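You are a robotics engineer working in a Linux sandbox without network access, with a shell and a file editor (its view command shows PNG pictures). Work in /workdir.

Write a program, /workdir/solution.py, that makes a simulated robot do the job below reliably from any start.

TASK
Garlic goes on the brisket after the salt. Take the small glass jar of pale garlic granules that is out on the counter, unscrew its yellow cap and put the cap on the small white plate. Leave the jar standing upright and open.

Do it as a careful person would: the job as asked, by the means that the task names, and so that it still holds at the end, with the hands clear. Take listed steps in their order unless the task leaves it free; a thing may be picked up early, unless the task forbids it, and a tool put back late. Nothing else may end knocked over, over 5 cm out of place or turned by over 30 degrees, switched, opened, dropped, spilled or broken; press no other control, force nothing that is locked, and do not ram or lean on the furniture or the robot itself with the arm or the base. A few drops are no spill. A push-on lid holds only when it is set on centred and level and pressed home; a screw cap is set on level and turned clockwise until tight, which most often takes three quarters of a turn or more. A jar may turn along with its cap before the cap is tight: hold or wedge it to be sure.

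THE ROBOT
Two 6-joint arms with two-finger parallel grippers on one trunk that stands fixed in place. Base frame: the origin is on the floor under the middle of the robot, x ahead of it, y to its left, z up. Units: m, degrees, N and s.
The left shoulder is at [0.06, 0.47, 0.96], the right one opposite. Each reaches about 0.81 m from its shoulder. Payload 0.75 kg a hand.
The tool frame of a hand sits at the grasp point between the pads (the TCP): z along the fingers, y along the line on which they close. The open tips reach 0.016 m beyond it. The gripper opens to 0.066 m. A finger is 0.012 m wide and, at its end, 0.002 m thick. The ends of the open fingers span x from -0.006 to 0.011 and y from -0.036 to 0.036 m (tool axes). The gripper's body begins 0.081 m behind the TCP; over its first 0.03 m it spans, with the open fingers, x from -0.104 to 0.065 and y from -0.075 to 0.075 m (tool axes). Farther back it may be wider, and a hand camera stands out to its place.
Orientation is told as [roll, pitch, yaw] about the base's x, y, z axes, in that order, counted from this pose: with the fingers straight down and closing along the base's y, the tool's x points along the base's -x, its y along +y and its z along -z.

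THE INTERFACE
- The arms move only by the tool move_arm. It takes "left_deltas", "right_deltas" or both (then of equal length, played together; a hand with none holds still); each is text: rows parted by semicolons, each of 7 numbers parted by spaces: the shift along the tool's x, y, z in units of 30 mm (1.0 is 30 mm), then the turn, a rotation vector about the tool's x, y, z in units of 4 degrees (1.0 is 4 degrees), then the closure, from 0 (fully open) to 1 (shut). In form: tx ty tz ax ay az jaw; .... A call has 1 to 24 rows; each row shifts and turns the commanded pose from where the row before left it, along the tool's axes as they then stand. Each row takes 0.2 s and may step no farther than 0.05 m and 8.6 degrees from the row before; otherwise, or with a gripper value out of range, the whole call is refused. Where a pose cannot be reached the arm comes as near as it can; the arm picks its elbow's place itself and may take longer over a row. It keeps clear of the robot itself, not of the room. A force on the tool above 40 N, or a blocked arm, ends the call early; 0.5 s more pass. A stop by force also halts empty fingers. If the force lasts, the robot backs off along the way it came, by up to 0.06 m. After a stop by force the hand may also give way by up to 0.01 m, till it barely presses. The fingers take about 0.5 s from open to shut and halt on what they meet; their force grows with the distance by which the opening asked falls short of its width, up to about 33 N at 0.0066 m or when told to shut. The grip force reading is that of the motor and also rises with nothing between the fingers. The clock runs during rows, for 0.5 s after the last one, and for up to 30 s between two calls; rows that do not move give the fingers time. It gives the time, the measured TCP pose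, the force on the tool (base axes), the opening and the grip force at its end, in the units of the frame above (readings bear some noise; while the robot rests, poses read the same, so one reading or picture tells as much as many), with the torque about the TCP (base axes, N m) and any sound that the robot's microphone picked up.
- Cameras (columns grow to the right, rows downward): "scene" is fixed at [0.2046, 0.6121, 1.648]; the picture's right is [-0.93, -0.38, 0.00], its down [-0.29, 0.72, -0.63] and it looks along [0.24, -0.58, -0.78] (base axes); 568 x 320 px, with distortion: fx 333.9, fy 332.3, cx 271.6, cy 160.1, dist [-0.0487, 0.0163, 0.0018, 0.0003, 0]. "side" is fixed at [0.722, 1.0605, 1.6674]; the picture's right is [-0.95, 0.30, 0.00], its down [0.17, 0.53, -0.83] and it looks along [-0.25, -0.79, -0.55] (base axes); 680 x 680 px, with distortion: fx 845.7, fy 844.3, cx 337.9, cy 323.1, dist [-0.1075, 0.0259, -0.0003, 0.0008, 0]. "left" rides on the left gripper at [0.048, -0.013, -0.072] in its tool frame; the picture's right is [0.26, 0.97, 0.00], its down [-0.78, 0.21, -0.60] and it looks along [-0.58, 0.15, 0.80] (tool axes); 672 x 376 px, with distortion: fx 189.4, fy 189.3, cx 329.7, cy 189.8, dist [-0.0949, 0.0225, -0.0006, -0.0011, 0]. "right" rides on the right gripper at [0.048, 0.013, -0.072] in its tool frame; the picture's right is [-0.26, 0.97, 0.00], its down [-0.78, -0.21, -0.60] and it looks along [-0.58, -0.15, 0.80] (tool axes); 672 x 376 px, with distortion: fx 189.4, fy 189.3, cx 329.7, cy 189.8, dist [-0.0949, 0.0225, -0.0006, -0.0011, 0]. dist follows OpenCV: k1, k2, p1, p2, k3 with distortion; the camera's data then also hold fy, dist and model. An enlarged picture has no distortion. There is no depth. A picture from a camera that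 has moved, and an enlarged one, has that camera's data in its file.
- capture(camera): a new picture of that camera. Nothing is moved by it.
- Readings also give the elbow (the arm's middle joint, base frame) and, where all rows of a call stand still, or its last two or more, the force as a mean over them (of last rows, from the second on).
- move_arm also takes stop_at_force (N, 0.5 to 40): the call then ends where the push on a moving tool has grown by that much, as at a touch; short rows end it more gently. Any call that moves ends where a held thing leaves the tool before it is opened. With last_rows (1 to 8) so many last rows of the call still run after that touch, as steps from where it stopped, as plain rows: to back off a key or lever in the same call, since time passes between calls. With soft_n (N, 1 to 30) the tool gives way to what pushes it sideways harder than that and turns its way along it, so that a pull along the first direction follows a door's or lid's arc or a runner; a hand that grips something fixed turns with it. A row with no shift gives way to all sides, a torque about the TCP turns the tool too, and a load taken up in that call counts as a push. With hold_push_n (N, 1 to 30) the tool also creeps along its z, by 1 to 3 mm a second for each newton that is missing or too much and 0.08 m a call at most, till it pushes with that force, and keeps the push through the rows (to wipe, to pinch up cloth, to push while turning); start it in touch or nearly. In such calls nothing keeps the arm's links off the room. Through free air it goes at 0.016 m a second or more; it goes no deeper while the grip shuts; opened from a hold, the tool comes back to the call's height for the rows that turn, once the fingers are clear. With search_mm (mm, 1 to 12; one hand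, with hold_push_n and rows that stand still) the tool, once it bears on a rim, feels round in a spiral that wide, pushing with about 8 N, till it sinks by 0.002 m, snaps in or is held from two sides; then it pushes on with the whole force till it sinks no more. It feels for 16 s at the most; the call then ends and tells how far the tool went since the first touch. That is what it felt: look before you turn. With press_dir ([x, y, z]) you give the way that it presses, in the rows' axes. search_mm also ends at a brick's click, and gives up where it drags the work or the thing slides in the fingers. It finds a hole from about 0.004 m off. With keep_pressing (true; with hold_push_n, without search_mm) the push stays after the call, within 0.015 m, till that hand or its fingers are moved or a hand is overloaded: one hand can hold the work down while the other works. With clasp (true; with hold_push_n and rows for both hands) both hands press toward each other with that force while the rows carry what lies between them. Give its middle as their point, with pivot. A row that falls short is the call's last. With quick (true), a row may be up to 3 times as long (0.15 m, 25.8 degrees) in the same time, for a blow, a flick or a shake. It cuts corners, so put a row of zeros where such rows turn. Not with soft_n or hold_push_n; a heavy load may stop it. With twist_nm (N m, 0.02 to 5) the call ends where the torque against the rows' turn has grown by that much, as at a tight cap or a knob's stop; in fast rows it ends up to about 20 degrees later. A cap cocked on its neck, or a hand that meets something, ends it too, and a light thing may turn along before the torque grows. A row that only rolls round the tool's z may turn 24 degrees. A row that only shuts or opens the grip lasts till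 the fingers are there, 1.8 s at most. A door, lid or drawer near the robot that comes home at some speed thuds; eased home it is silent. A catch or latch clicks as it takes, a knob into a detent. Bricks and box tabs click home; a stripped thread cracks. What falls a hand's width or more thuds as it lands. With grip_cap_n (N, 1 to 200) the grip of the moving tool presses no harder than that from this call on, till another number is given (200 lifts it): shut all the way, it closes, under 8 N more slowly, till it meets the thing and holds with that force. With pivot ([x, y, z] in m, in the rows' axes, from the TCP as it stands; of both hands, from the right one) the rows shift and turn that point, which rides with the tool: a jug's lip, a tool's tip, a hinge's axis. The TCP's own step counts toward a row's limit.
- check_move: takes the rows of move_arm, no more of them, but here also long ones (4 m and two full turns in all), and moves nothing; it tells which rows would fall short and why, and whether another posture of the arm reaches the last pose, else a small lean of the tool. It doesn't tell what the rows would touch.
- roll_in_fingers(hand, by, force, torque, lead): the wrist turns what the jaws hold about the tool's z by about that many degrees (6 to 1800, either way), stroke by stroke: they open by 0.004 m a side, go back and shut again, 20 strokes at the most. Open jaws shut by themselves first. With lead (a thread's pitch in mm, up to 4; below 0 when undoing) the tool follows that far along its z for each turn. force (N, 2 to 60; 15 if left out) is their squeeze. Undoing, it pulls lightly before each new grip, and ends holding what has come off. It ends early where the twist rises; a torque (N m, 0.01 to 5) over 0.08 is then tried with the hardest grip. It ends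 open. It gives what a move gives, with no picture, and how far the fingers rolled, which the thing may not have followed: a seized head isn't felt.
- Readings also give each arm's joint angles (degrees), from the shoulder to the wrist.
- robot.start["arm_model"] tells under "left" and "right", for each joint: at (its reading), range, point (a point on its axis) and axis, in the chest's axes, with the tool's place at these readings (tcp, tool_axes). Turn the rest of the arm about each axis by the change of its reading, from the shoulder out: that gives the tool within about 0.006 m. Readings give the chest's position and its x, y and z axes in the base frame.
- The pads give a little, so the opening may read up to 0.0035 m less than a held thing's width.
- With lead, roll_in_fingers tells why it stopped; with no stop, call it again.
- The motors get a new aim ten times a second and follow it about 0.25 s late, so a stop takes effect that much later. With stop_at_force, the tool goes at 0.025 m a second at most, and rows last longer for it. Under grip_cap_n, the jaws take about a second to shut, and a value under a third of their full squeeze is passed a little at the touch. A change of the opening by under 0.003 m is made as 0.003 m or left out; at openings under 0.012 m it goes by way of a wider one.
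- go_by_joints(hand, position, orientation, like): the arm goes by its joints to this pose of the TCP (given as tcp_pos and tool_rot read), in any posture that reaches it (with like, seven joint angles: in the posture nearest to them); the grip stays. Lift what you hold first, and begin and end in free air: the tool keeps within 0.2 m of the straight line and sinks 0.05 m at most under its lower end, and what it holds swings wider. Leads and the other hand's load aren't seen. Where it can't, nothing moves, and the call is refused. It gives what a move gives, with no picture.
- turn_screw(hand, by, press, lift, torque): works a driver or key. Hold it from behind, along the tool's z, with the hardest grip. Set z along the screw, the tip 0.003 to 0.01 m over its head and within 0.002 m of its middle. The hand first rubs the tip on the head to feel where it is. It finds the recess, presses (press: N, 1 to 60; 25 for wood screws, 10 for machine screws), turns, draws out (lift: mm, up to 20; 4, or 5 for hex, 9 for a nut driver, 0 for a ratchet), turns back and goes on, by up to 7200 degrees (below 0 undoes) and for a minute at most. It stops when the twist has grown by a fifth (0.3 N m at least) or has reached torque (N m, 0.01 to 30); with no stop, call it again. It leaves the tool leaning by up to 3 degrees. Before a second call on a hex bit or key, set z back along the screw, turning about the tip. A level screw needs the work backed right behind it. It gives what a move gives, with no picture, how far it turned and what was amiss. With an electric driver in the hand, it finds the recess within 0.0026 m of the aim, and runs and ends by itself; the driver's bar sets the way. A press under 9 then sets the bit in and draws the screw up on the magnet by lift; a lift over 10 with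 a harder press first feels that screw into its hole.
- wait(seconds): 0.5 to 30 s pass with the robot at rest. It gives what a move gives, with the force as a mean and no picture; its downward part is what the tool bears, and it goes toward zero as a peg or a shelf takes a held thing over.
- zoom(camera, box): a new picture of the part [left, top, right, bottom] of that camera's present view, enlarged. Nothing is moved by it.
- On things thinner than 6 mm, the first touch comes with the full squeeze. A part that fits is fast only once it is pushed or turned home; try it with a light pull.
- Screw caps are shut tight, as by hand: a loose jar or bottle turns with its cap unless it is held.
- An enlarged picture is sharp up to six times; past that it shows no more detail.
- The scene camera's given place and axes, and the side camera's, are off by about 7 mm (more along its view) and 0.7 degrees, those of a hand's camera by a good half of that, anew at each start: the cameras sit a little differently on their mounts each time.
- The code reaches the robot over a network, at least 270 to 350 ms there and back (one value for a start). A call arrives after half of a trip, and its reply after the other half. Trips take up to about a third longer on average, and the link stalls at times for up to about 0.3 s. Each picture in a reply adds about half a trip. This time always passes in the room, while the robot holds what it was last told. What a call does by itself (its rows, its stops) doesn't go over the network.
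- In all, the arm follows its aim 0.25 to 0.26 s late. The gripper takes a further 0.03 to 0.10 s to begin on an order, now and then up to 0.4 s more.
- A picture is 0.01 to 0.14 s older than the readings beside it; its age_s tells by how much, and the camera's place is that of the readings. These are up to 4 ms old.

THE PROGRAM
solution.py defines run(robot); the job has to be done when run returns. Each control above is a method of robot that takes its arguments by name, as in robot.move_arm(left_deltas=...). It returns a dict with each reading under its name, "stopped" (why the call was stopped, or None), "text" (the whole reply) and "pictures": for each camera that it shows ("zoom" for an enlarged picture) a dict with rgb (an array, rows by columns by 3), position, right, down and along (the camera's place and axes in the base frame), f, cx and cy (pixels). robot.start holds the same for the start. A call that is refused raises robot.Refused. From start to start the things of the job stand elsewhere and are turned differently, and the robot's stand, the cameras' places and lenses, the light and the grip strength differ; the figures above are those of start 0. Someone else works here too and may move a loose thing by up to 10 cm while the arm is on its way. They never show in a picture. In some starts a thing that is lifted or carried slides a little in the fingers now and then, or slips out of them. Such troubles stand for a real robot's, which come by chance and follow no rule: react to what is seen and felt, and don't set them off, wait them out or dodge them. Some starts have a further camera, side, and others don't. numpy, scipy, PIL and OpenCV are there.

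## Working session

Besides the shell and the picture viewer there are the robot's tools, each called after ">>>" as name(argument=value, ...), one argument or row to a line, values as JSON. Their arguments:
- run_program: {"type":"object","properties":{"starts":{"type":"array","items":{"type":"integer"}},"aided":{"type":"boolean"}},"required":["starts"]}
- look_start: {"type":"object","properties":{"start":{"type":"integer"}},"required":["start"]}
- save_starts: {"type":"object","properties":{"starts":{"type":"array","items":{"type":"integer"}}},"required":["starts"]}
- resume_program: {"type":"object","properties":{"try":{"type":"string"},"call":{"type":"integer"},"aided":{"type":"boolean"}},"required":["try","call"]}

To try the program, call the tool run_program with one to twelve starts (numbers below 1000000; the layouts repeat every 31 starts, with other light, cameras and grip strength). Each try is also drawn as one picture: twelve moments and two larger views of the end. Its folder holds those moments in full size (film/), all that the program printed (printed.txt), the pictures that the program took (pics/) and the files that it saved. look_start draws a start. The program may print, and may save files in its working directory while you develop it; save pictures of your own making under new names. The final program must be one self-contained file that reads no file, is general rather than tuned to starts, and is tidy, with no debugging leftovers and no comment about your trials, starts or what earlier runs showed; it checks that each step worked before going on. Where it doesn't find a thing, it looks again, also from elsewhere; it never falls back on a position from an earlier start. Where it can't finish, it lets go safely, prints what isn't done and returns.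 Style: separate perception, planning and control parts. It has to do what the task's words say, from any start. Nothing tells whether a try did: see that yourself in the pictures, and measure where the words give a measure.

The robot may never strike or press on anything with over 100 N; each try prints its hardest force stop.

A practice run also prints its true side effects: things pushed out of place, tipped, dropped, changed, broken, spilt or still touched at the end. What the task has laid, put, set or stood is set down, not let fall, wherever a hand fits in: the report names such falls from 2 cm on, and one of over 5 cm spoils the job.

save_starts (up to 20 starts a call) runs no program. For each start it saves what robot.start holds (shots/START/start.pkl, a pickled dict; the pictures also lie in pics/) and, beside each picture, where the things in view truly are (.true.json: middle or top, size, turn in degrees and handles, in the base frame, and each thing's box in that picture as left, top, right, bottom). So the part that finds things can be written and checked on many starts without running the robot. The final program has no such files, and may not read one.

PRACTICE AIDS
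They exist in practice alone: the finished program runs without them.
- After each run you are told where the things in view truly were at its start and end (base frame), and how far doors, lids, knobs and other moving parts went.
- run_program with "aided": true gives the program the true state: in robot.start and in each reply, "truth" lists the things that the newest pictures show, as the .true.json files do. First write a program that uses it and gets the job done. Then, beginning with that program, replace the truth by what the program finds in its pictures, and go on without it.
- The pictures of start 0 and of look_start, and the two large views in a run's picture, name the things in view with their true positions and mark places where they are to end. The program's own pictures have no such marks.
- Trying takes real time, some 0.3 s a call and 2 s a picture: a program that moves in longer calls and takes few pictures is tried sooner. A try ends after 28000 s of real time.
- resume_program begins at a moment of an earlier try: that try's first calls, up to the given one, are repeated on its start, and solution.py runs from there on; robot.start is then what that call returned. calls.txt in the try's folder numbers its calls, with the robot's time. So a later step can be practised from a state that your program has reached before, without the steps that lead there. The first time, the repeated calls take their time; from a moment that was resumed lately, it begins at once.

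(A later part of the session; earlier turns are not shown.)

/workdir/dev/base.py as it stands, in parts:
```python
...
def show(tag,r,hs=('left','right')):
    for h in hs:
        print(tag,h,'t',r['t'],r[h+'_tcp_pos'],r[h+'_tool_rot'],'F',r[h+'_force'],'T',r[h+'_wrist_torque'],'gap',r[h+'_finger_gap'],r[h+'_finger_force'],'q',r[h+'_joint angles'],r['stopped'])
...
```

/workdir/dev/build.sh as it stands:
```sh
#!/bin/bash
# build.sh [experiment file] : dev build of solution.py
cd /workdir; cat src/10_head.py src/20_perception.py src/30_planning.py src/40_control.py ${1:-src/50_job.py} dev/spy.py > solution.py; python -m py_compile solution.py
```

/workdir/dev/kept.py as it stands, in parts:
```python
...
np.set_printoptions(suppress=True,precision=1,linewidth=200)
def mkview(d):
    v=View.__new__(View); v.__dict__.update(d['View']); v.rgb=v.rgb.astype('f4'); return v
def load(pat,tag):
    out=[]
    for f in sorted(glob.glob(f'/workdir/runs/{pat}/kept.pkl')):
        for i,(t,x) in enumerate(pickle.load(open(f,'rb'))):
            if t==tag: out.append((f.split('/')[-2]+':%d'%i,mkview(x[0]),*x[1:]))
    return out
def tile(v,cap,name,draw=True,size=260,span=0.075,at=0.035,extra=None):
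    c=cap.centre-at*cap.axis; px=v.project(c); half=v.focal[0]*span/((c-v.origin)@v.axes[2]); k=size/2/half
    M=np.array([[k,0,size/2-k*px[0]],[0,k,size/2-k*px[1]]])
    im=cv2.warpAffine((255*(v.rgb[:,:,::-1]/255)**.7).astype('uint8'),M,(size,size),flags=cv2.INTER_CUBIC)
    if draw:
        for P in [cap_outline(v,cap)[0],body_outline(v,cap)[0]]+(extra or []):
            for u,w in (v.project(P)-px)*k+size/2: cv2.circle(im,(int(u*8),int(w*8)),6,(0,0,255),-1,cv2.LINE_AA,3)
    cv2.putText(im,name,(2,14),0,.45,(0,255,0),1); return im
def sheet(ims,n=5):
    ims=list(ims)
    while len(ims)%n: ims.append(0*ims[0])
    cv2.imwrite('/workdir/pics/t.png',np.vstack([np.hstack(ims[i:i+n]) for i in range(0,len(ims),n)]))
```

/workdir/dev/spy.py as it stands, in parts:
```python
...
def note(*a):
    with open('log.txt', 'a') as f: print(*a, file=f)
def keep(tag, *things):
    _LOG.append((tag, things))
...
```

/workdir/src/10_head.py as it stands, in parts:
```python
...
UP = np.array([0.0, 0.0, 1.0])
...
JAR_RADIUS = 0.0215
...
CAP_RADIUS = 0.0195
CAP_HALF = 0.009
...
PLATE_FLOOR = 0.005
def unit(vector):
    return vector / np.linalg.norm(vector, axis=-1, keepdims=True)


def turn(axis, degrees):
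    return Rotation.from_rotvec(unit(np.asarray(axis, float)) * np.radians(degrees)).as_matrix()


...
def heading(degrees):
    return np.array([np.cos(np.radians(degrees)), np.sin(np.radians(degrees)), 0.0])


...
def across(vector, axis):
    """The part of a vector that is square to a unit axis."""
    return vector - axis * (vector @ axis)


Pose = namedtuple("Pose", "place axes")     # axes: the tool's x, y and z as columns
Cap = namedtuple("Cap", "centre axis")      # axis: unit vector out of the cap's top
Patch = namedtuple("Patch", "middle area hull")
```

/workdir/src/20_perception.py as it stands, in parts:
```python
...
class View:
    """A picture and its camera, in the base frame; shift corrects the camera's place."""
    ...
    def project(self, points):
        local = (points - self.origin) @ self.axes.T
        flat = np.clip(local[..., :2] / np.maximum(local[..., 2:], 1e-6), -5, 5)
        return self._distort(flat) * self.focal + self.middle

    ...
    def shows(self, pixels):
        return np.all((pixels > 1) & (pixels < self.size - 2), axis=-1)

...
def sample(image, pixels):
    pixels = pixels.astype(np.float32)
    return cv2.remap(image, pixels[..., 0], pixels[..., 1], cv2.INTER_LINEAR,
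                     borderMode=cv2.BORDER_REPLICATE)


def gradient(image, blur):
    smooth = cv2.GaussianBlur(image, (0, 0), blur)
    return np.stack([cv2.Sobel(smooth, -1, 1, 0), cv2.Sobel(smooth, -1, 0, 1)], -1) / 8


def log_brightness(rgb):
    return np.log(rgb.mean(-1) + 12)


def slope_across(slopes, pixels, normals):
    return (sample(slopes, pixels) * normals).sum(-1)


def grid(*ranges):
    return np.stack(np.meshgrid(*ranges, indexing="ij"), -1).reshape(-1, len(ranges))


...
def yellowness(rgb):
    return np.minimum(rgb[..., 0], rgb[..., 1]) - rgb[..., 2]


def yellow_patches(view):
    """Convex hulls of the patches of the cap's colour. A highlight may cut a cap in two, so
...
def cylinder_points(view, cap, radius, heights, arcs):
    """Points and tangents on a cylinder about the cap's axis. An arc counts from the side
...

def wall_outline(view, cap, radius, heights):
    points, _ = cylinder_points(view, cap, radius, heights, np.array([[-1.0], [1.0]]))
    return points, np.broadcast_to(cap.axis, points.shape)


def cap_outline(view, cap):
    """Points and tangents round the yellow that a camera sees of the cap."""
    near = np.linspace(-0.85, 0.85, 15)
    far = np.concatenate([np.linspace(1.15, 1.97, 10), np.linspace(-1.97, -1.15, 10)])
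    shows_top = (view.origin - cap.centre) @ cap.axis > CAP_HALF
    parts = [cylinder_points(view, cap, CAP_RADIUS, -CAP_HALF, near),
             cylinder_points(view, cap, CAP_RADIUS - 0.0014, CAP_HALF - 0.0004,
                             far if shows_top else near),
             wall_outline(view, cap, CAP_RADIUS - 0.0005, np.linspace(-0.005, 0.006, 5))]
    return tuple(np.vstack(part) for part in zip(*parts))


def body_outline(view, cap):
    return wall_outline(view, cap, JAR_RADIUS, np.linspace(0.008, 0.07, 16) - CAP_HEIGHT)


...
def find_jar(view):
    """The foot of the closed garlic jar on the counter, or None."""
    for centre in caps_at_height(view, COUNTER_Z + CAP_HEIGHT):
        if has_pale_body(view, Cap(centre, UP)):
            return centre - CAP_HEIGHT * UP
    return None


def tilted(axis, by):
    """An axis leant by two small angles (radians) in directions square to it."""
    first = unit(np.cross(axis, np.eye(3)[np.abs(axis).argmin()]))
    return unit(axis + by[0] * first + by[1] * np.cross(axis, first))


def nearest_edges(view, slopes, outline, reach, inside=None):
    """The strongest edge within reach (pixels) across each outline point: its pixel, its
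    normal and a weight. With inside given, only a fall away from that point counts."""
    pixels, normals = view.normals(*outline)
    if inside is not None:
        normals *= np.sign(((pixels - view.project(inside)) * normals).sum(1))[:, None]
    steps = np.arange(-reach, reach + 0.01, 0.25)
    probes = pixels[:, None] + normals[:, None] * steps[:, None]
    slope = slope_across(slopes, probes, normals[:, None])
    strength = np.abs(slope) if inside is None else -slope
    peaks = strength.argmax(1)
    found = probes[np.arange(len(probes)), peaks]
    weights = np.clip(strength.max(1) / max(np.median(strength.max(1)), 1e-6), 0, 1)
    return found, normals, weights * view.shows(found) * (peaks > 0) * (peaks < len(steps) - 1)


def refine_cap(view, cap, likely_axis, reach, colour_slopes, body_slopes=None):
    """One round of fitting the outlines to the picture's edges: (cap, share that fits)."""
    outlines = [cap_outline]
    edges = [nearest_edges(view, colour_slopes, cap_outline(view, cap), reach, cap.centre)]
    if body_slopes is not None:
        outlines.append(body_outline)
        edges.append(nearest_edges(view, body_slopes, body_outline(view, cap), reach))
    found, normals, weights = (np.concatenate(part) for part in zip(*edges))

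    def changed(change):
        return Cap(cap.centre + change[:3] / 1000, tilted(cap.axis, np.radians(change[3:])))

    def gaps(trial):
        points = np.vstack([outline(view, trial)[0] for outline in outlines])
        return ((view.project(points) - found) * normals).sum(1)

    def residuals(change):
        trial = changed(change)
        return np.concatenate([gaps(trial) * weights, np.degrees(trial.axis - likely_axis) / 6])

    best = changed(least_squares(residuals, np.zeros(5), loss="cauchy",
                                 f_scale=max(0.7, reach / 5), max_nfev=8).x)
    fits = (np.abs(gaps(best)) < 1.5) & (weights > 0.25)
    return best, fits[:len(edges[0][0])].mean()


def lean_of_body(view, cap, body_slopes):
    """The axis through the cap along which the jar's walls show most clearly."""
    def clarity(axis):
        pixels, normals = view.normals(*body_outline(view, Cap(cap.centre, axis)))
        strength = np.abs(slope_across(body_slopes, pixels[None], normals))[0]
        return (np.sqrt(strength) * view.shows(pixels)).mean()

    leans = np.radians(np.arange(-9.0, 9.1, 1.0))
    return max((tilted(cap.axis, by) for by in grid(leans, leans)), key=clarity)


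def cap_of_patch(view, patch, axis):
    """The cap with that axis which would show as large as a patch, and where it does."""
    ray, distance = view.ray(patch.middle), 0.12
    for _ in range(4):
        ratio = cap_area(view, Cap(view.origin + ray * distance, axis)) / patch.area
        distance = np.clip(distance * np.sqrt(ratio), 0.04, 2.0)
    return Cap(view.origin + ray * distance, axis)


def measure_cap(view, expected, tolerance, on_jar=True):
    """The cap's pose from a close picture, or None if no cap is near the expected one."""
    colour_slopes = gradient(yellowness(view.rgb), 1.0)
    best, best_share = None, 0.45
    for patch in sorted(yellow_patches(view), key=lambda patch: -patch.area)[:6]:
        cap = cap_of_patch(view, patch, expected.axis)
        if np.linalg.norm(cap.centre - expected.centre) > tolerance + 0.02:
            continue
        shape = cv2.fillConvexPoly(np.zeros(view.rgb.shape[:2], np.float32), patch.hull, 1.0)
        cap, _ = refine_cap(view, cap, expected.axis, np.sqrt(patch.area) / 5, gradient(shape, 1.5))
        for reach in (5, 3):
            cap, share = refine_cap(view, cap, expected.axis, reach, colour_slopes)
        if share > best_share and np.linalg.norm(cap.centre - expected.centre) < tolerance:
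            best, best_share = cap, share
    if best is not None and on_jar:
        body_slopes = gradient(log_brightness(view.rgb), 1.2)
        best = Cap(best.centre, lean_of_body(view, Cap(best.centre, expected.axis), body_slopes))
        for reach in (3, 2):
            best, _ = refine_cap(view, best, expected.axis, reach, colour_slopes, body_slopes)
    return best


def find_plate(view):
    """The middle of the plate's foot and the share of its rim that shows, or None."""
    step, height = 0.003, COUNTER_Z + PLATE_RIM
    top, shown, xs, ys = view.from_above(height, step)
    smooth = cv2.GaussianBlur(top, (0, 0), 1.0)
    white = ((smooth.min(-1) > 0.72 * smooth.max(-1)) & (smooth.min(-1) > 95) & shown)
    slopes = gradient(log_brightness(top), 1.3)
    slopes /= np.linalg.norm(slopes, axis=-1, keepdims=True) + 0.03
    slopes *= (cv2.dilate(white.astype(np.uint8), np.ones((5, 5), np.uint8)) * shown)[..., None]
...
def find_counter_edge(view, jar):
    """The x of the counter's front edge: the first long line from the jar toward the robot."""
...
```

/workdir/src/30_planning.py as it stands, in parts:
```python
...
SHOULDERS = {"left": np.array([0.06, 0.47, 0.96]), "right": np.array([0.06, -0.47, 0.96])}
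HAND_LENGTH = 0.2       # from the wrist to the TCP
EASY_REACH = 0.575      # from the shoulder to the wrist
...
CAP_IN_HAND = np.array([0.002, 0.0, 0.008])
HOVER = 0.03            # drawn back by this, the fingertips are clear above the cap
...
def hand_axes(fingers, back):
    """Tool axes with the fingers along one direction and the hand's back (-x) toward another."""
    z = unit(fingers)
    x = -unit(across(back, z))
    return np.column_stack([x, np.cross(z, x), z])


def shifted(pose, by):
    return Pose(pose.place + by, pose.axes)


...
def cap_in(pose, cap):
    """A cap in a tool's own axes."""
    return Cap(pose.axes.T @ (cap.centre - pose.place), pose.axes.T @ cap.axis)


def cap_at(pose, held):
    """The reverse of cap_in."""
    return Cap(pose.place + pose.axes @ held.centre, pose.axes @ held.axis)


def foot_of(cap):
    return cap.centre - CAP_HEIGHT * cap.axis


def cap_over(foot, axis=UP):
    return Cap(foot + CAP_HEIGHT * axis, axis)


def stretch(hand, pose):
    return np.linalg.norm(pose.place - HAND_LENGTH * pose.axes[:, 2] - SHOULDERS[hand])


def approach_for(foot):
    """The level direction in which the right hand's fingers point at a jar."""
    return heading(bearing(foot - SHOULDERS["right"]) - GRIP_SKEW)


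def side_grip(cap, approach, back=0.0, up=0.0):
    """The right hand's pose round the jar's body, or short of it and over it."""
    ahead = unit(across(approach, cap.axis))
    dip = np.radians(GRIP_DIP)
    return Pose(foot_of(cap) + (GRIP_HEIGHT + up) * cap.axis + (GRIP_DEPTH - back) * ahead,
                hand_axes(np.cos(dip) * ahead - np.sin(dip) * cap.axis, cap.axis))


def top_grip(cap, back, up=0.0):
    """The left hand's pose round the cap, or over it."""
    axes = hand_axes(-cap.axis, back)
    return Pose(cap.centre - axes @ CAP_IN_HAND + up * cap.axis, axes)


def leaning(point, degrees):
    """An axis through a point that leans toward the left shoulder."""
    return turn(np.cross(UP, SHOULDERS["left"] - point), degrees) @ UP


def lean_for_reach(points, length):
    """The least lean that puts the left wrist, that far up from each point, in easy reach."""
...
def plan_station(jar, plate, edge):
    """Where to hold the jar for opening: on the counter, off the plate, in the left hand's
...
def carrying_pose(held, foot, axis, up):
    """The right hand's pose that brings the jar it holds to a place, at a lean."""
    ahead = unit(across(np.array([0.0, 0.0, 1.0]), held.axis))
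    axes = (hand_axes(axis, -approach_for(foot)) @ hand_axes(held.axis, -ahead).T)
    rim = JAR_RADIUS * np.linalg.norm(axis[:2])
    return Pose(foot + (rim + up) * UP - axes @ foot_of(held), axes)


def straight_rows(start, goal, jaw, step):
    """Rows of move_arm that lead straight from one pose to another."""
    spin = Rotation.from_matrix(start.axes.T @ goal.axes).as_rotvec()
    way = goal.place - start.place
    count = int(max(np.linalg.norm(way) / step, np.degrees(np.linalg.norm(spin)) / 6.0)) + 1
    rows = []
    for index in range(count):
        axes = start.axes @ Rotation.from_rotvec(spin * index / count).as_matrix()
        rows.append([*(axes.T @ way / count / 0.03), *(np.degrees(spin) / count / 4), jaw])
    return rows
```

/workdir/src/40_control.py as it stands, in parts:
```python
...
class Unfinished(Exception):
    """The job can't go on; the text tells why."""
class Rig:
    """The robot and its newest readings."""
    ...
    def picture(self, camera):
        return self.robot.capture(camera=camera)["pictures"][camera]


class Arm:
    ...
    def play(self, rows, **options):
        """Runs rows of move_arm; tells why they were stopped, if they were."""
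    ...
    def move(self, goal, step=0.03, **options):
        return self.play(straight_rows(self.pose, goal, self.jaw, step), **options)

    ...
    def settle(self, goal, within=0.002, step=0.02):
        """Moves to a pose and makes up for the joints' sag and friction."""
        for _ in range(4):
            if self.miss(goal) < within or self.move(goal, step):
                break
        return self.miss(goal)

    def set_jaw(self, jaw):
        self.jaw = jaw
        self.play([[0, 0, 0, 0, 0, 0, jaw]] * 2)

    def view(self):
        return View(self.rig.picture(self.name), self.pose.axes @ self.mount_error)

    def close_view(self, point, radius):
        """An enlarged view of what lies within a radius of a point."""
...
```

View /workdir/pics/t.png

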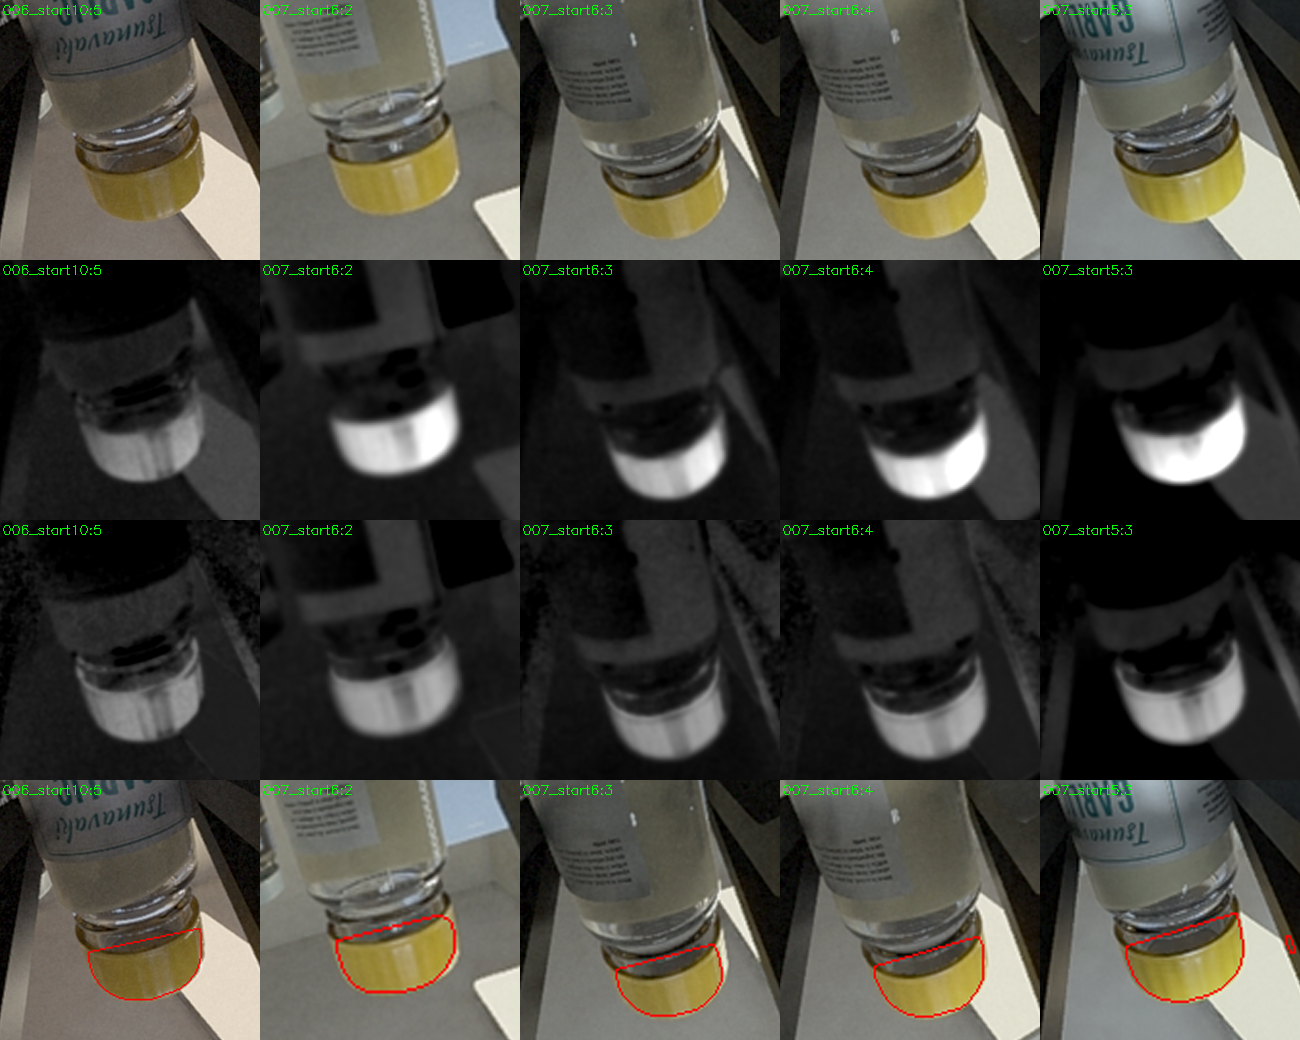

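```bash
cd /workdir; python - <<'E'
s=open('src/20_perception.py').read()
a=s.index('def wall_outline'); b=s.index('def body_outline')
s=s[:a]+'''def wall_outline(view, cap, radius, heights):
    points, _ = cylinder_points(view, cap, radius, heights, np.array([[-1.0], [1.0]]))
    return points, np.repeat([-cap.axis, cap.axis], len(heights), axis=0)


def cap_outline(view, cap):
    """Points and tangents round the yellow that a camera sees of the cap. They run so
    that the normals in the picture point outward."""
    near = np.linspace(-0.85, 0.85, 15)
    far = np.concatenate([np.linspace(1.15, 1.97, 10), np.linspace(-1.97, -1.15, 10)])
    shows_top = (view.origin - cap.centre) @ cap.axis > CAP_HALF
    top, tangents = cylinder_points(view, cap, CAP_RADIUS - 0.0014, CAP_HALF - 0.0004,
                                    far if shows_top else near)
    parts = [cylinder_points(view, cap, CAP_RADIUS, -CAP_HALF, near),
             (top, tangents if shows_top else -tangents),
             wall_outline(view, cap, CAP_RADIUS - 0.0005, np.linspace(-0.005, 0.006, 5))]
    return tuple(np.vstack(part) for part in zip(*parts))


'''+s[b:]
a=s.index('def nearest_edges'); b=s.index('    steps = np.arange(-reach')
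s=s[:a]+'''def nearest_edges(view, slopes, outline, reach, falling):
    """The strongest edge within reach (pixels) across each outline point: its pixel, its
    normal and a weight. If falling, only a fall toward the outside counts."""
    pixels, normals = view.normals(*outline)
'''+s[b:]
s=s.replace('np.abs(slope) if inside is None else -slope','-slope if falling else np.abs(slope)')
s=s.replace('reach, cap.centre)]','reach, True)]').replace('body_outline(view, cap), reach))','body_outline(view, cap), reach, False))')
a=s.index('def lean_of_body'); b=s.index('def cap_of_patch')
s=s[:a]+'''def lean_of_body(view, cap, body_slopes):
    """The axis through the cap, near the given one, along which both walls of the jar show."""
    def clarity(by):
        outline = body_outline(view, Cap(cap.centre, tilted(cap.axis, np.radians(by))))
        pixels, normals = view.normals(*outline)
        strength = np.abs(slope_across(body_slopes, pixels[None], normals))[0]
        walls = (np.sqrt(np.minimum(strength, 0.06)) * view.shows(pixels)).reshape(2, -1).mean(1)
        return np.sqrt(walls.prod()) * (1 - by @ by / 500)

    leans = np.arange(-8.0, 8.1, 1.0)
    return tilted(cap.axis, np.radians(max(grid(leans, leans), key=clarity)))


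'''+s[b:]
a=s.index('def measure_cap'); b=s.index('def find_plate')
s=s[:a]+'''def search_cap(view, cap, colour):
    """The place near a rough guess where the outline best parts yellow from the rest."""
    points, tangents = cap_outline(view, cap)
    _, normals = view.normals(points, tangents)
    sight = cap.centre - view.origin
    margin = normals * view.focal * 0.0012 / np.linalg.norm(sight)
    aside = np.arange(-0.012, 0.0121, 0.0012)
    shifts = grid(aside, aside, np.arange(-0.25, 0.251, 0.025)) @ np.array([*view.axes[:2], sight])
    pixels = view.project(points + shifts[:, None])
    contrast = sample(colour, pixels - margin) - sample(colour, pixels + margin)
    score = (np.sqrt(np.maximum(contrast, 0)) * view.shows(pixels)).mean(1)
    return Cap(cap.centre + shifts[score.argmax()], cap.axis)


def measure_cap(view, expected, tolerance, on_jar=True):
    """The cap's pose from a close picture, or None if no cap is near the expected one."""
    colour = cv2.GaussianBlur(yellowness(view.rgb), (0, 0), 1.0)
    colour_slopes = gradient(yellowness(view.rgb), 1.0)
    best, best_share = None, 0.5
    for patch in sorted(yellow_patches(view), key=lambda patch: -patch.area)[:6]:
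        cap = cap_of_patch(view, patch, expected.axis)
        if np.linalg.norm(cap.centre - expected.centre) > tolerance + 0.03:
            continue
        cap = search_cap(view, cap, colour)
        for reach in (5, 3):
            cap, share = refine_cap(view, cap, expected.axis, reach, colour_slopes)
        if share > best_share and np.linalg.norm(cap.centre - expected.centre) < tolerance:
            best, best_share = cap, share
    note('      share %.2f' % best_share)  #DBG
    if best is not None and on_jar:
        body_slopes = gradient(log_brightness(view.rgb), 1.2)
        best = Cap(best.centre, lean_of_body(view, Cap(best.centre, expected.axis), body_slopes))
        for reach in (3, 2):
            best, _ = refine_cap(view, best, expected.axis, reach, colour_slopes, body_slopes)
    return best


'''+s[b:]
open('src/20_perception.py','w').write(s)
E
sed -i 's/^def mkview/NOTE=[]\ndef note(*a): NOTE.append(a)\ndef mkview/' dev/kept.py
cat > dev/t_hold.py <<'E'
exec(open('/workdir/dev/kept.py').read())
ims=[]; tag=sys.argv[2]
for name,v,exp,old,pose in load(sys.argv[1],tag):
    exp=Cap(*exp); t=time.time(); new=measure_cap(v,exp,0.1); t=time.time()-t; sh=NOTE[-1][0]; c2=measure_cap(v,exp,0.1,False)
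    print(name,sh,new and ((new.centre-exp.centre)*1e3,np.degrees(new.axis),np.degrees(c2.axis),(c2.centre-new.centre)*1e3),'%.1f'%t)
    ims.append(tile(v,new or exp,name[4:]+('' if new else ' NONE'),size=220,span=.075 if tag=='hold' else .045,at=.035 if tag=='hold' else .015))
sheet(ims,6)
E
python dev/t_hold.py '00[67]*' hold | sed 's/array//g'; cp pics/t.png pics/t2.png;  python dev/t_hold.py '00[67]*' top | sed 's/array//g'
```

```text
006_start10:0       share 1.00 (([-2.1,  0.2,  1.3]), ([ 2.2, -1.8, 57.2]), ([ 2.5, -1.9, 57.2]), ([-0.6, -0.2, -0.2])) 1.3
006_start10:1       share 0.90 (([ 2.2, -0.3, -0.4]), ([ 2.3, -2. , 57.2]), ([ 3.5, -1. , 57.2]), ([-1.2, -0.4, -0.7])) 0.6
006_start10:2       share 0.88 (([-0.1, -0.7, -0.5]), ([ 1.8, -2.3, 57.2]), ([ 1.6, -1.8, 57.2]), ([-0.4, -0. , -0.2])) 0.4
006_start10:3       share 0.90 (([-0.3, -0.4, -0.3]), ([ 1.5, -2.3, 57.2]), ([ 1.6, -1.9, 57.2]), ([-0.3, -0.1, -0.3])) 0.5
006_start10:4       share 0.82 (([ 0.4,  0. , -0.3]), ([ 1.4, -2.4, 57.2]), ([ 1.2, -3.8, 57.2]), ([0.4, 0. , 0.5])) 0.4
006_start10:5       share 0.80 (([0.4, 1.1, 0. ]), ([ 1.8, -2.2, 57.2]), ([ 1.5, -3. , 57.2]), ([0.5, 0.1, 0.6])) 0.4
006_start5:0       share 0.95 (([ 3. , -1.6,  4.7]), ([-0.2, -0.5, 57.3]), ([ 0.6,  0. , 57.3]), ([-1.2, -0.6, -0.5])) 0.7
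006_start5:1       share 0.93 (([-0.4, -0.6, -1.1]), ([-0.1, -0.2, 57.3]), ([-0.2, -0.1, 57.3]), ([0.1, 0. , 0.1])) 0.4
006_start5:2       share 0.93 (([-0.1, -0.6, -1.3]), ([-0.1, -0. , 57.3]), ([-0. , -0.1, 57.3]), ([-0.3, -0.1, -0.2])) 0.4
006_start5:3       share 0.93 (([-0.6, -0.1, -0.6]), ([ 0.1, -0. , 57.3]), ([-0. , -0.3, 57.3]), ([-0. , -0.1, -0. ])) 0.5
006_start5:4       share 0.88 (([ 0.3, -0.7, -0.6]), ([-0.1, -0.2, 57.3]), ([ 0.5, -0.4, 57.3]), ([-0.5, -0.3, -0.7])) 0.4
006_start5:5       share 0.90 (([-0.4,  1.9, -0.5]), ([-0.1,  0.5, 57.3]), ([ 0.2,  0.3, 57.3]), ([-0.2, -0.1, -0.3])) 0.8
007_start5:0       share 0.93 (([ 2.8, -1.7,  4.6]), ([ 0.3, -0.3, 57.3]), ([ 0.9,  0.2, 57.3]), ([-0.9, -0.4, -0.4])) 0.8
007_start5:1       share 0.93 (([ 0.5, -0.2, -1.2]), ([ 0.3, -0.1, 57.3]), ([-0.2,  0.3, 57.3]), ([-0.2, -0. ,  0.1])) 0.7
007_start5:2       share 0.93 (([-0.1, -0.5, -1. ]), ([-0.2, -0.2, 57.3]), ([ 0.1, -0.1, 57.3]), ([-0.6, -0.3, -0.5])) 0.6
007_start5:3       share 0.93 (([-0.8,  0.8, -0.9]), ([ 0.2, -0. , 57.3]), ([-0. , -0.5, 57.3]), ([0.3, 0. , 0.4])) 0.7
007_start5:4       share 0.88 (([ 0.2,  0.2, -0.3]), ([-0.2,  0.3, 57.3]), ([-0.7,  0.7, 57.3]), ([0.7, 0.4, 0.8])) 0.4
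007_start6:0       share 0.93 (([-6.2, 12.9,  6.3]), ([ 0.1, -1.4, 57.3]), ([ 1.8, -1.1, 57.3]), ([-1.5, -0.4, -0.8])) 0.4
007_start6:1       share 0.93 (([ 0.8, -0.6, -1.3]), ([ 0. , -1.3, 57.3]), ([ 0.7, -1.2, 57.3]), ([-0.3,  0.1, -0.3])) 0.4
007_start6:2       share 0.95 (([ 0.1, -0.9, -1.3]), ([-0.7, -1.5, 57.3]), ([-0.3, -2.1, 57.3]), ([-0.7, -0. , -0.5])) 0.4
007_start6:3       share 0.88 (([0.2, 0.9, 6. ]), ([-0.1, -1.6, 57.3]), ([-1.2, -1.5, 57.3]), ([ 1.3, -0.1,  2. ])) 0.4
007_start6:4       share 0.93 (([1.9, 1.9, 8.3]), ([ 0.1,  0.9, 57.3]), ([ 0.4, -0.1, 57.3]), ([-0.1, -0.1, -0. ])) 0.4
006_start10:6       share 0.89 (([8.6, 6.5, 1.4]), ([-3.5, -2.7, 57.1]), ([-1.2, -2.4, 57.2]), ([-0.1,  0.4,  0.6])) 0.5
006_start10:7       share 0.96 (([-1.7, -2.8,  1. ]), ([-3.6, -2.5, 57.1]), ([-1.1,  1.1, 57.3]), ([0.4, 0.5, 1.5])) 0.7
006_start10:8       share 0.91 (([ 0.1, -0.5, -0.6]), ([-3.6, -3.4, 57.1]), ([-1.9,  0.6, 57.3]), ([0.3, 0.5, 1.3])) 0.8
006_start10:9       share 0.89 (([-0. , -0.4,  0.2]), ([-3.6, -2.5, 57.1]), ([-1.7,  0.7, 57.3]), ([0.3, 0.5, 1.1])) 0.6
006_start5:6       share 0.93 (([ 8.7, -8.6,  6.5]), ([-6. ,  8.6, 56.3]), ([-5.9,  4.8, 56.8]), ([-0.2,  0.5,  0.7])) 0.5
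006_start5:7       share 0.87 (([-2.3, -0.4, -2.2]), ([-5.4, 10.5, 56.1]), ([-3.7, 11.4, 56. ]), ([0.2, 0.2, 0.2])) 0.5
006_start5:8       share 0.89 (([-0.3,  0.3, -0.3]), ([-5.4, 11.2, 55.9]), ([-5. , 12. , 55.8]), ([ 0.,  0., -0.])) 0.4
006_start5:9       share 0.87 (([-0.7, -0.3, -0.3]), ([-5.7, 10.1, 56.1]), ([-4.5, 10.8, 56.1]), ([ 0.1,  0.1, -0. ])) 0.4
007_start5:5       share 1.00 (([ 7.2, -9.3,  5.3]), ([-5.8,  4.8, 56.8]), ([-5.3,  1.3, 57. ]), ([-0.2,  0.5,  0.9])) 0.4
007_start5:6       share 0.91 (([-2.9, -1.2, -2.2]), ([-5.5,  7.3, 56.6]), ([-4.5,  7.6, 56.6]), ([ 0.1, -0.1, -0.1])) 0.4
007_start5:7       share 0.84 (([-2.3, -0.4, -1. ]), ([-3.2,  5.2, 57. ]), ([-8.4,  5.2, 56.4]), ([-0.2,  0. ,  0. ])) 0.5
007_start5:8       share 0.96 (([-3. , -2.3, -0.2]), ([ 0.3,  3.3, 57.2]), ([-11.6,   1.5,  56.1]), ([-0.2,  0. ,  0.1])) 0.6
007_start5:9       share 0.98 (([-1.9,  0.4,  0.7]), ([ 1.2,  2.3, 57.2]), ([-10. ,   0.5,  56.4]), ([-0.1,  0.2,  0.5])) 0.4
007_start5:10       share 0.89 (([ 1.7, -1. ,  1.5]), ([ 2.1,  2.4, 57.2]), ([-3.3,  2.5, 57.1]), ([-0.3, -0. ,  0.1])) 0.5
007_start6:5       share 1.00 (([9.3, 1.2, 0.4]), ([-12.5,  21.6,  51.6]), ([-13.7,  28.6,  47.7]), ([-0.9,  2.6,  2.2])) 0.4
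007_start6:6       share 1.00 (([ 0.1, -2.2, -1.1]), ([-11.6,  23.5,  50.9]), ([-10.6,  23.3,  51.3]), ([0.1, 0. , 0.1])) 0.3
007_start6:7       share 0.91 (([-1.4, -2.1, -0.4]), ([-12.3,  21.2,  51.8]), ([-12.8,  20.9,  51.8]), ([ 0.,  0., -0.])) 0.3
007_start6:8       share 0.93 (([-2.4,  4.4,  1.4]), ([-10.7,  21. ,  52.2]), ([-11.7,  21.5,  51.8]), ([-0.,  0., -0.])) 0.3
007_start6:9       share 0.96 (([-5.4,  5. ,  0.7]), ([-10.7,  20.7,  52.3]), ([-12. ,  21. ,  51.9]), ([0. , 0.1, 0.1])) 0.4
007_start6:10       share 0.93 (([0. , 1.6, 1.1]), ([-9.8, 20.7, 52.5]), ([-10.4,  20.7,  52.4]), ([-0.,  0.,  0.])) 0.3
```

View /workdir/pics/t.png

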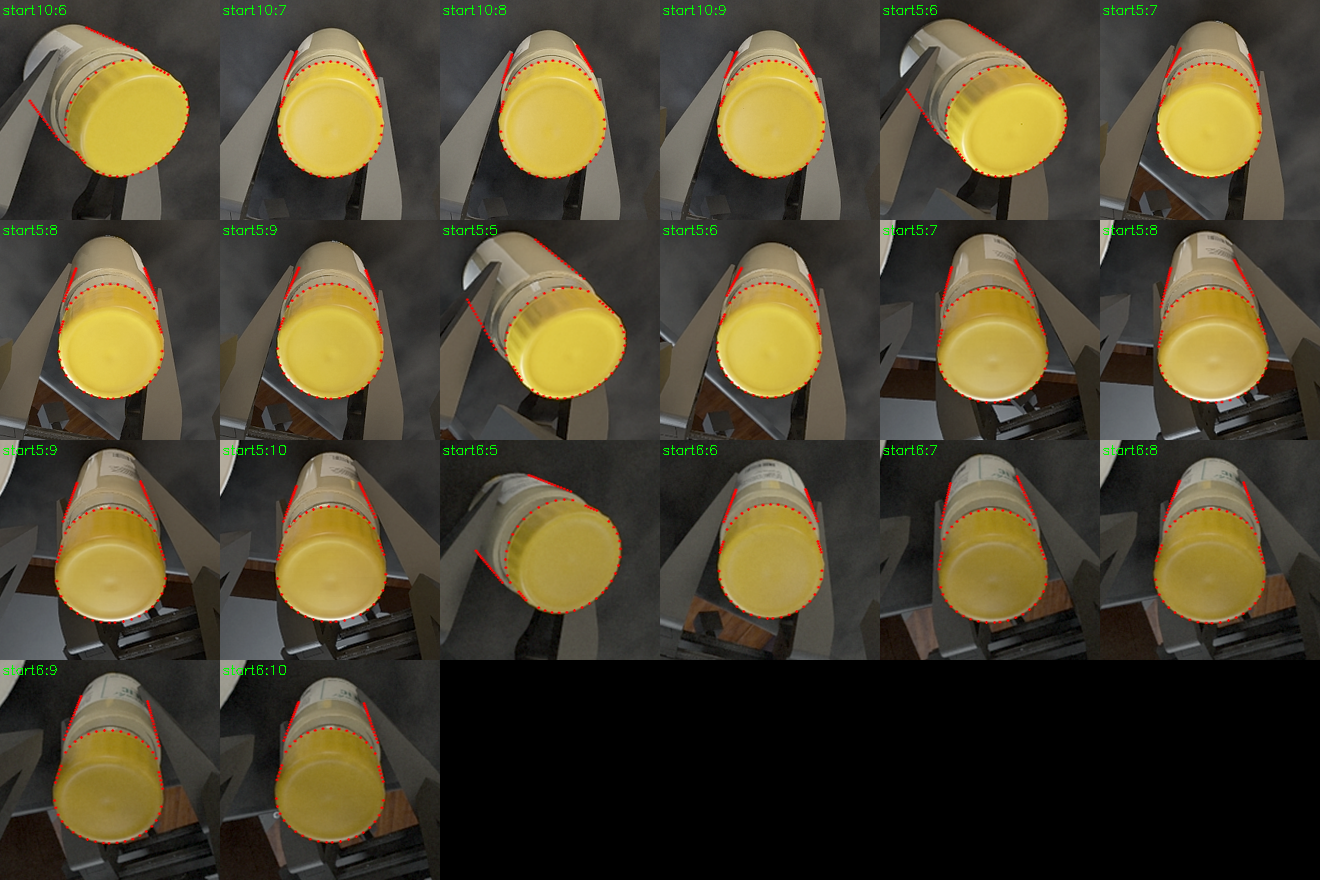

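```bash
cd /workdir; python - <<'E'
import pickle,numpy as np
np.set_printoptions(suppress=True,precision=2,linewidth=200)
for cam in ('scene','side'):
    P=np.array([pickle.load(open(f'shots/{s}/start.pkl','rb'))['pictures'][cam]['position'] for s in range(40)])
    print(cam); print(P.T)
E
```

```text
scene
[[ 0.2   0.92  1.02  1.02  1.02 -0.16  1.25  0.25  0.85  0.66  0.2   0.79  0.72  0.19  0.12  0.68  0.07  0.62  0.31  0.41  0.19  0.95  1.01  0.22  0.72  0.77  0.08  0.55  0.78  0.48  0.76  0.74
   0.73  0.88  1.03  0.85 -0.25  0.77 -0.    0.97]
 [ 0.61 -0.22  0.24  0.54  0.56 -0.44  0.4   0.58 -0.5   0.63 -0.49  0.74  0.51 -0.73 -1.06  0.48  0.57  0.64  0.72 -0.6   0.61  0.28  0.6  -0.8   0.58  0.55  0.73  0.61 -0.34  0.73 -0.52  0.88
  -0.39  0.69  0.28  0.72 -0.58 -0.49  0.58 -0.2 ]
 [ 1.65  1.49  1.44  1.51  1.81  1.46  1.69  1.77  1.47  1.68  1.46  1.5   1.76  1.85  2.02  1.66  1.71  1.67  1.62  1.49  1.74  1.53  1.92  1.76  1.55  1.6   1.9   1.55  1.55  2.12  1.46  1.88
   1.49  1.82  1.68  1.84  1.76  1.51  1.69  1.55]]
side
[[ 0.72  0.8   0.84  1.41  0.25  0.57  1.01  0.92  0.83  1.15  0.71  1.13  0.09 -0.41  0.29  0.5  -0.14  0.04  0.26  1.1   0.92  0.75 -0.08  0.26  1.22  1.22  0.75  1.01  0.72  1.15  1.09  0.22
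   0.74  1.12  1.31  0.87  0.36  0.99  0.54  1.22]
 [ 1.06  0.69 -0.45 -0.03  0.69 -0.61 -0.19  0.47  0.31  0.76  1.1   0.01  0.7  -0.97  0.62 -0.55 -0.5   0.88  1.27 -0.62  0.52 -0.33  0.7   0.63  0.27 -0.17  1.03  0.15  0.43  1.2   0.61  0.71
   0.58 -0.47  0.84  0.18 -0.8   0.11  0.92  0.34]
 [ 1.67  1.92  1.44  1.72  1.54  1.45  1.49  1.58  1.65  2.31  1.62  1.57  2.05  1.85  1.55  1.44  1.42  1.91  2.12  1.67  1.55  1.53  1.92  1.55  1.78  1.83  2.16  1.43  1.65  1.91  1.64  1.57
   1.55  1.82  2.21  1.6   1.76  1.57  1.93  1.77]]
```

```bash
cd /workdir; python - <<'E'
s=open('src/20_perception.py').read()
s+='''

def read_counter(view):
    """Jar, plate and counter edge as one view shows them, so with nearly the same error."""
    jar, plate = find_jar(view), find_plate(view)
    if jar is None or plate is None:
        return None
    edge = find_counter_edge(view, jar)
    if edge is None:
        edge = min(jar[0], plate[0][0]) - 0.05
    return Layout(jar, plate[0], edge, plate[1])
'''
open('src/20_perception.py','w').write(s)
s=open('src/10_head.py').read()
s=s.replace('Patch = namedtuple("Patch", "middle area hull")','Patch = namedtuple("Patch", "middle area hull")\nLayout = namedtuple("Layout", "jar plate edge clarity")')
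open('src/10_head.py','w').write(s)
s=open('src/30_planning.py').read()
s=s.replace('''def straight_rows''','''def over_plate(plate, up):
    """The left hand's pose that holds the cap this far over the plate's floor."""
    outward = unit(across(plate - SHOULDERS["left"], UP))
    spot = plate + PLATE_FLOOR * UP
    length = CAP_HALF + CAP_IN_HAND[2] + HOVER + HAND_LENGTH
    if lean_for_reach(spot, length)[0] > 0:
        spot = spot - 0.02 * outward
    axis = leaning(spot, lean_for_reach(spot, length)[0])
    rim = CAP_RADIUS * np.linalg.norm(axis[:2])
    pose = top_grip(Cap(spot + CAP_HALF * axis + rim * UP, axis), turn(UP, 40) @ outward)
    return within_reach("left", shifted(pose, up * UP))


def within_reach(hand, pose):
    """A pose, drawn level toward the shoulder as far as easy reach asks."""
    inward = unit(across(SHOULDERS[hand] - pose.place, UP))
    while stretch(hand, pose) > EASY_REACH + 0.002:
        pose = shifted(pose, 0.002 * inward)
    return pose


def straight_rows''')
open('src/30_planning.py','w').write(s)
s=open('src/40_control.py').read()
s=s.replace('''        for _ in range(4):
            if self.miss''','''        for _ in range(6):
            if self.miss''')
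s=s.replace('''    def view(self):''','''    def touch_down(self):
        """Lowers what the hand holds till it rests on something."""
        for _ in range(5):
            height = self.pose.place[2]
            stopped = self.play([[0, 0, 0, 0, 0, 0, self.jaw]] * 12, hold_push_n=2,
                                press_dir=(self.pose.axes.T @ -UP).tolist())
            if not stopped and height - self.pose.place[2] < 0.002:
                return True
        return False

    def holds(self, radius):
        return abs(self.gap - 2 * radius + 0.002) < 0.005

    def view(self):''')
s+='''
    def find_cap(self, expected, tolerance, on_jar=True):
        """The cap as this hand's camera places it, or None."""
        close = self.close_view(expected.centre - 0.03 * on_jar * expected.axis, 0.08)
        cap = measure_cap(close, expected, tolerance, on_jar)
        keep('hold' if self.name == 'right' else 'top', close, expected, cap, self.pose)  #DBG
        cap = cap or measure_cap(self.view(), expected, tolerance, on_jar)
        note('seen', self.name, cap and ((cap.centre - expected.centre) * 1000, np.degrees(cap.axis), cap_in(self.pose, cap).centre * 1000))  #DBG
        return cap
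'''
open('src/40_control.py','w').write(s)
E
cat > src/50_job.py <<'E'


LOOKOUTS = (((0.30, 0.42, 1.17), -45), ((0.32, 0.22, 1.19), -40), ((0.30, 0.60, 1.17), -60))
APPROACH_STAGES = ((0.13, 0.09), (0.08, 0.02), (0.04, 0.0), (0.0, 0.0))    # short by, over by
CARRY_HEIGHT = 0.025
STROKE = 80.0


class Job:
    def __init__(self, robot):
        self.rig = Rig(robot)
        self.holder, self.opener = self.rig.right, self.rig.left
        self.held = None

    def park_opener(self, lookout=0):
        place, facing = LOOKOUTS[lookout]
        self.opener.move(Pose(np.array(place), hand_axes(-UP, heading(facing))))

    def fixed_views(self):
        return (View(self.rig.picture(name)) for name in self.rig.fixed_cameras)

    def search(self, find, what):
        for lookout in range(len(LOOKOUTS)):
            self.park_opener(lookout)
            found = [result for result in map(find, self.fixed_views()) if result is not None]
            for arm in (self.opener, self.holder):
                found = found or [result for result in [find(arm.view())] if result is not None]
            if found:
                if lookout:
                    self.park_opener()
                return found
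        raise Unfinished(f"{what} could not be found")

    def take_jar(self):
        arm = self.holder
        cap = cap_over(self.search(find_jar, "the jar")[0])
        ahead = approach_for(cap.centre)
        first = side_grip(cap, ahead, *APPROACH_STAGES[0])
        arm.move(Pose(first.place + 0.07 * UP, hand_axes(-UP, ahead)))
        arm.move(shifted(first, 0.04 * UP))
        stage = 0
        for _ in range(16):
            back, up = APPROACH_STAGES[stage]
            arm.settle(side_grip(cap, ahead, back, up), 0.003 + 0.04 * back, 0.012 + 0.1 * back)
            seen = arm.find_cap(cap, 0.16)
            if seen is None:
                raise Unfinished("the jar was lost from sight")
            shift, cap = np.linalg.norm(seen.centre - cap.centre), seen
            if shift > 0.008 + 0.3 * back:
                note('MOVED', shift, stage)  #DBG
                arm.move(shifted(arm.pose, (APPROACH_STAGES[0][1] - up) * UP))
                stage, ahead = 0, approach_for(cap.centre)
            elif back > 0:
                stage += 1
            else:
                break
        else:
            raise Unfinished("the jar could not be reached")
        arm.set_jaw(1)
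        if not arm.holds(JAR_RADIUS):
            raise Unfinished("the jar was missed")
        self.held = cap_in(arm.pose, arm.find_cap(cap, 0.02) or cap)

    def check_jar(self):
        if not self.holder.holds(JAR_RADIUS):
            raise Unfinished("the jar slipped")

    def jar_in_hand(self):
        return cap_at(self.holder.pose, self.held)

    def bring_jar(self):
        arm = self.holder
        layout = max(self.search(read_counter, "the plate"), key=lambda found: found.clarity)
        offset = foot_of(self.jar_in_hand()) - layout.jar
        self.plate = layout.plate + offset
        station = plan_station(layout.jar, layout.plate, layout.edge)
        note('layout', layout, 'station', station, 'offset', offset)  #DBG
        foot = station.foot + offset
        arm.settle(shifted(arm.pose, CARRY_HEIGHT * UP), 0.006)
        self.check_jar()
        arm.settle(carrying_pose(self.held, foot, UP, CARRY_HEIGHT), 0.006)
        self.check_jar()
        arm.touch_down()
        foot = foot_of(self.jar_in_hand())
        self.foot = foot
        arm.settle(carrying_pose(self.held, foot, station.axis, 0.004), 0.004)
        arm.touch_down()
        self.check_jar()
        self.held = cap_in(arm.pose, arm.find_cap(self.jar_in_hand(), 0.03) or self.jar_in_hand())

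    def unscrew(self):
        arm = self.opener
        cap, back = self.jar_in_hand(), -self.holder.pose.axes[:, 2]
        inward = unit(across(SHOULDERS["left"] - cap.centre, UP))
        arm.settle(shifted(top_grip(cap, back, HOVER + 0.05), 0.08 * inward), 0.01, 0.03)
        first = arm.find_cap(cap, 0.08)
        arm.settle(top_grip(first, back, HOVER + 0.005), 0.005)
        cap = arm.find_cap(first, 0.03)
        axis = unit(first.axis + cap.axis)
        back = turn(axis, -STROKE / 2) @ back
        for stroke in range(1, 13):
            arm.settle(top_grip(Cap(cap.centre, axis), back), 0.004, 0.01)
            cap = arm.find_cap(Cap(cap.centre, axis), 0.03)
            arm.settle(top_grip(Cap(cap.centre, axis), back), 0.002, 0.01)
            arm.set_jaw(1)
            note('GRIP', arm.gap, self.holder.gap, self.holder.pose.place)  #DBG
            arm.play([[0, 0, -0.003, 0, 0, -STROKE / 40, 1]] * 10)
            if stroke * STROKE >= 270 and self.cap_lifts(axis):
                return
            arm.set_jaw(0)
        raise Unfinished("the cap does not come off")

    def cap_lifts(self, axis):
        def apart():
            return (self.opener.pose.place - self.holder.pose.place) @ axis

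        before = apart()
        for _ in range(3):
            self.opener.play([[0, 0, -0.17, 0, 0, 0, 1]] * 3)
            note('PULL', apart() - before, self.holder.pose.place)  #DBG
            if apart() - before > 0.008:
                self.opener.settle(shifted(self.opener.pose, (0.026 - apart() + before) * axis), 0.004)
                return True
        return False

    def put_cap(self):
        arm = self.opener
        inward = unit(across(SHOULDERS["left"] - arm.pose.place, UP))
        arm.move(shifted(arm.pose, 0.07 * inward + 0.015 * UP))
        self.holder.settle(carrying_pose(self.held, self.foot, UP, 0.004), 0.004)
        self.holder.touch_down()
        plate = self.plate
        for up in (0.12, 0.06):
            goal = over_plate(plate, up)
            goal = shifted(goal, 0.5 * up * goal.axes[:, 0])
            if up > 0.1:
                arm.move(Pose(goal.place, hand_axes(goal.axes[:, 2], -goal.axes[:, 0] - arm.pose.axes[:, 0])))
            arm.settle(goal, 0.008, 0.03)
            view = arm.view()
            found = find_plate(view)
            keep('plate', view, plate, found, arm.pose)  #DBG
            note('plate', plate, found, arm.gap)  #DBG
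            plate = found[0]
        arm.settle(over_plate(plate, 0.025), 0.004)
        arm.touch_down()
        note('DOWN', arm.pose.place, arm.gap)  #DBG
        cap = Cap(arm.pose.place + arm.pose.axes @ CAP_IN_HAND, UP)
        arm.set_jaw(0)
        goal = over_plate(plate, 0.04)
        arm.settle(goal, 0.008)
        arm.move(within_reach("left", shifted(goal, 0.05 * UP + 0.04 * goal.axes[:, 0])))
        arm.find_cap(cap, 0.05, False)

    def leave_jar(self):
        arm = self.holder
        jar = self.jar_in_hand()
        ahead = arm.pose.axes[:, 2]
        arm.set_jaw(0)
        start = arm.pose
        for back in (0.015, 0.03, 0.05):
            arm.settle(shifted(start, -back * unit(across(ahead, UP)) + 0.1 * back * UP), 0.005, 0.01)
        arm.move(shifted(arm.pose, -0.05 * unit(across(ahead, UP)) + 0.04 * UP))
        keep('end', arm.view(), jar, None, arm.pose)  #DBG


def run(robot):
    job = Job(robot)
    try:
        job.take_jar()
        job.bring_jar()
        job.unscrew()
        job.put_cap()
        job.leave_jar()
    except Unfinished as trouble:
        print("Not done:", trouble)
E
dev/build.sh
```

```text
(no output)
```

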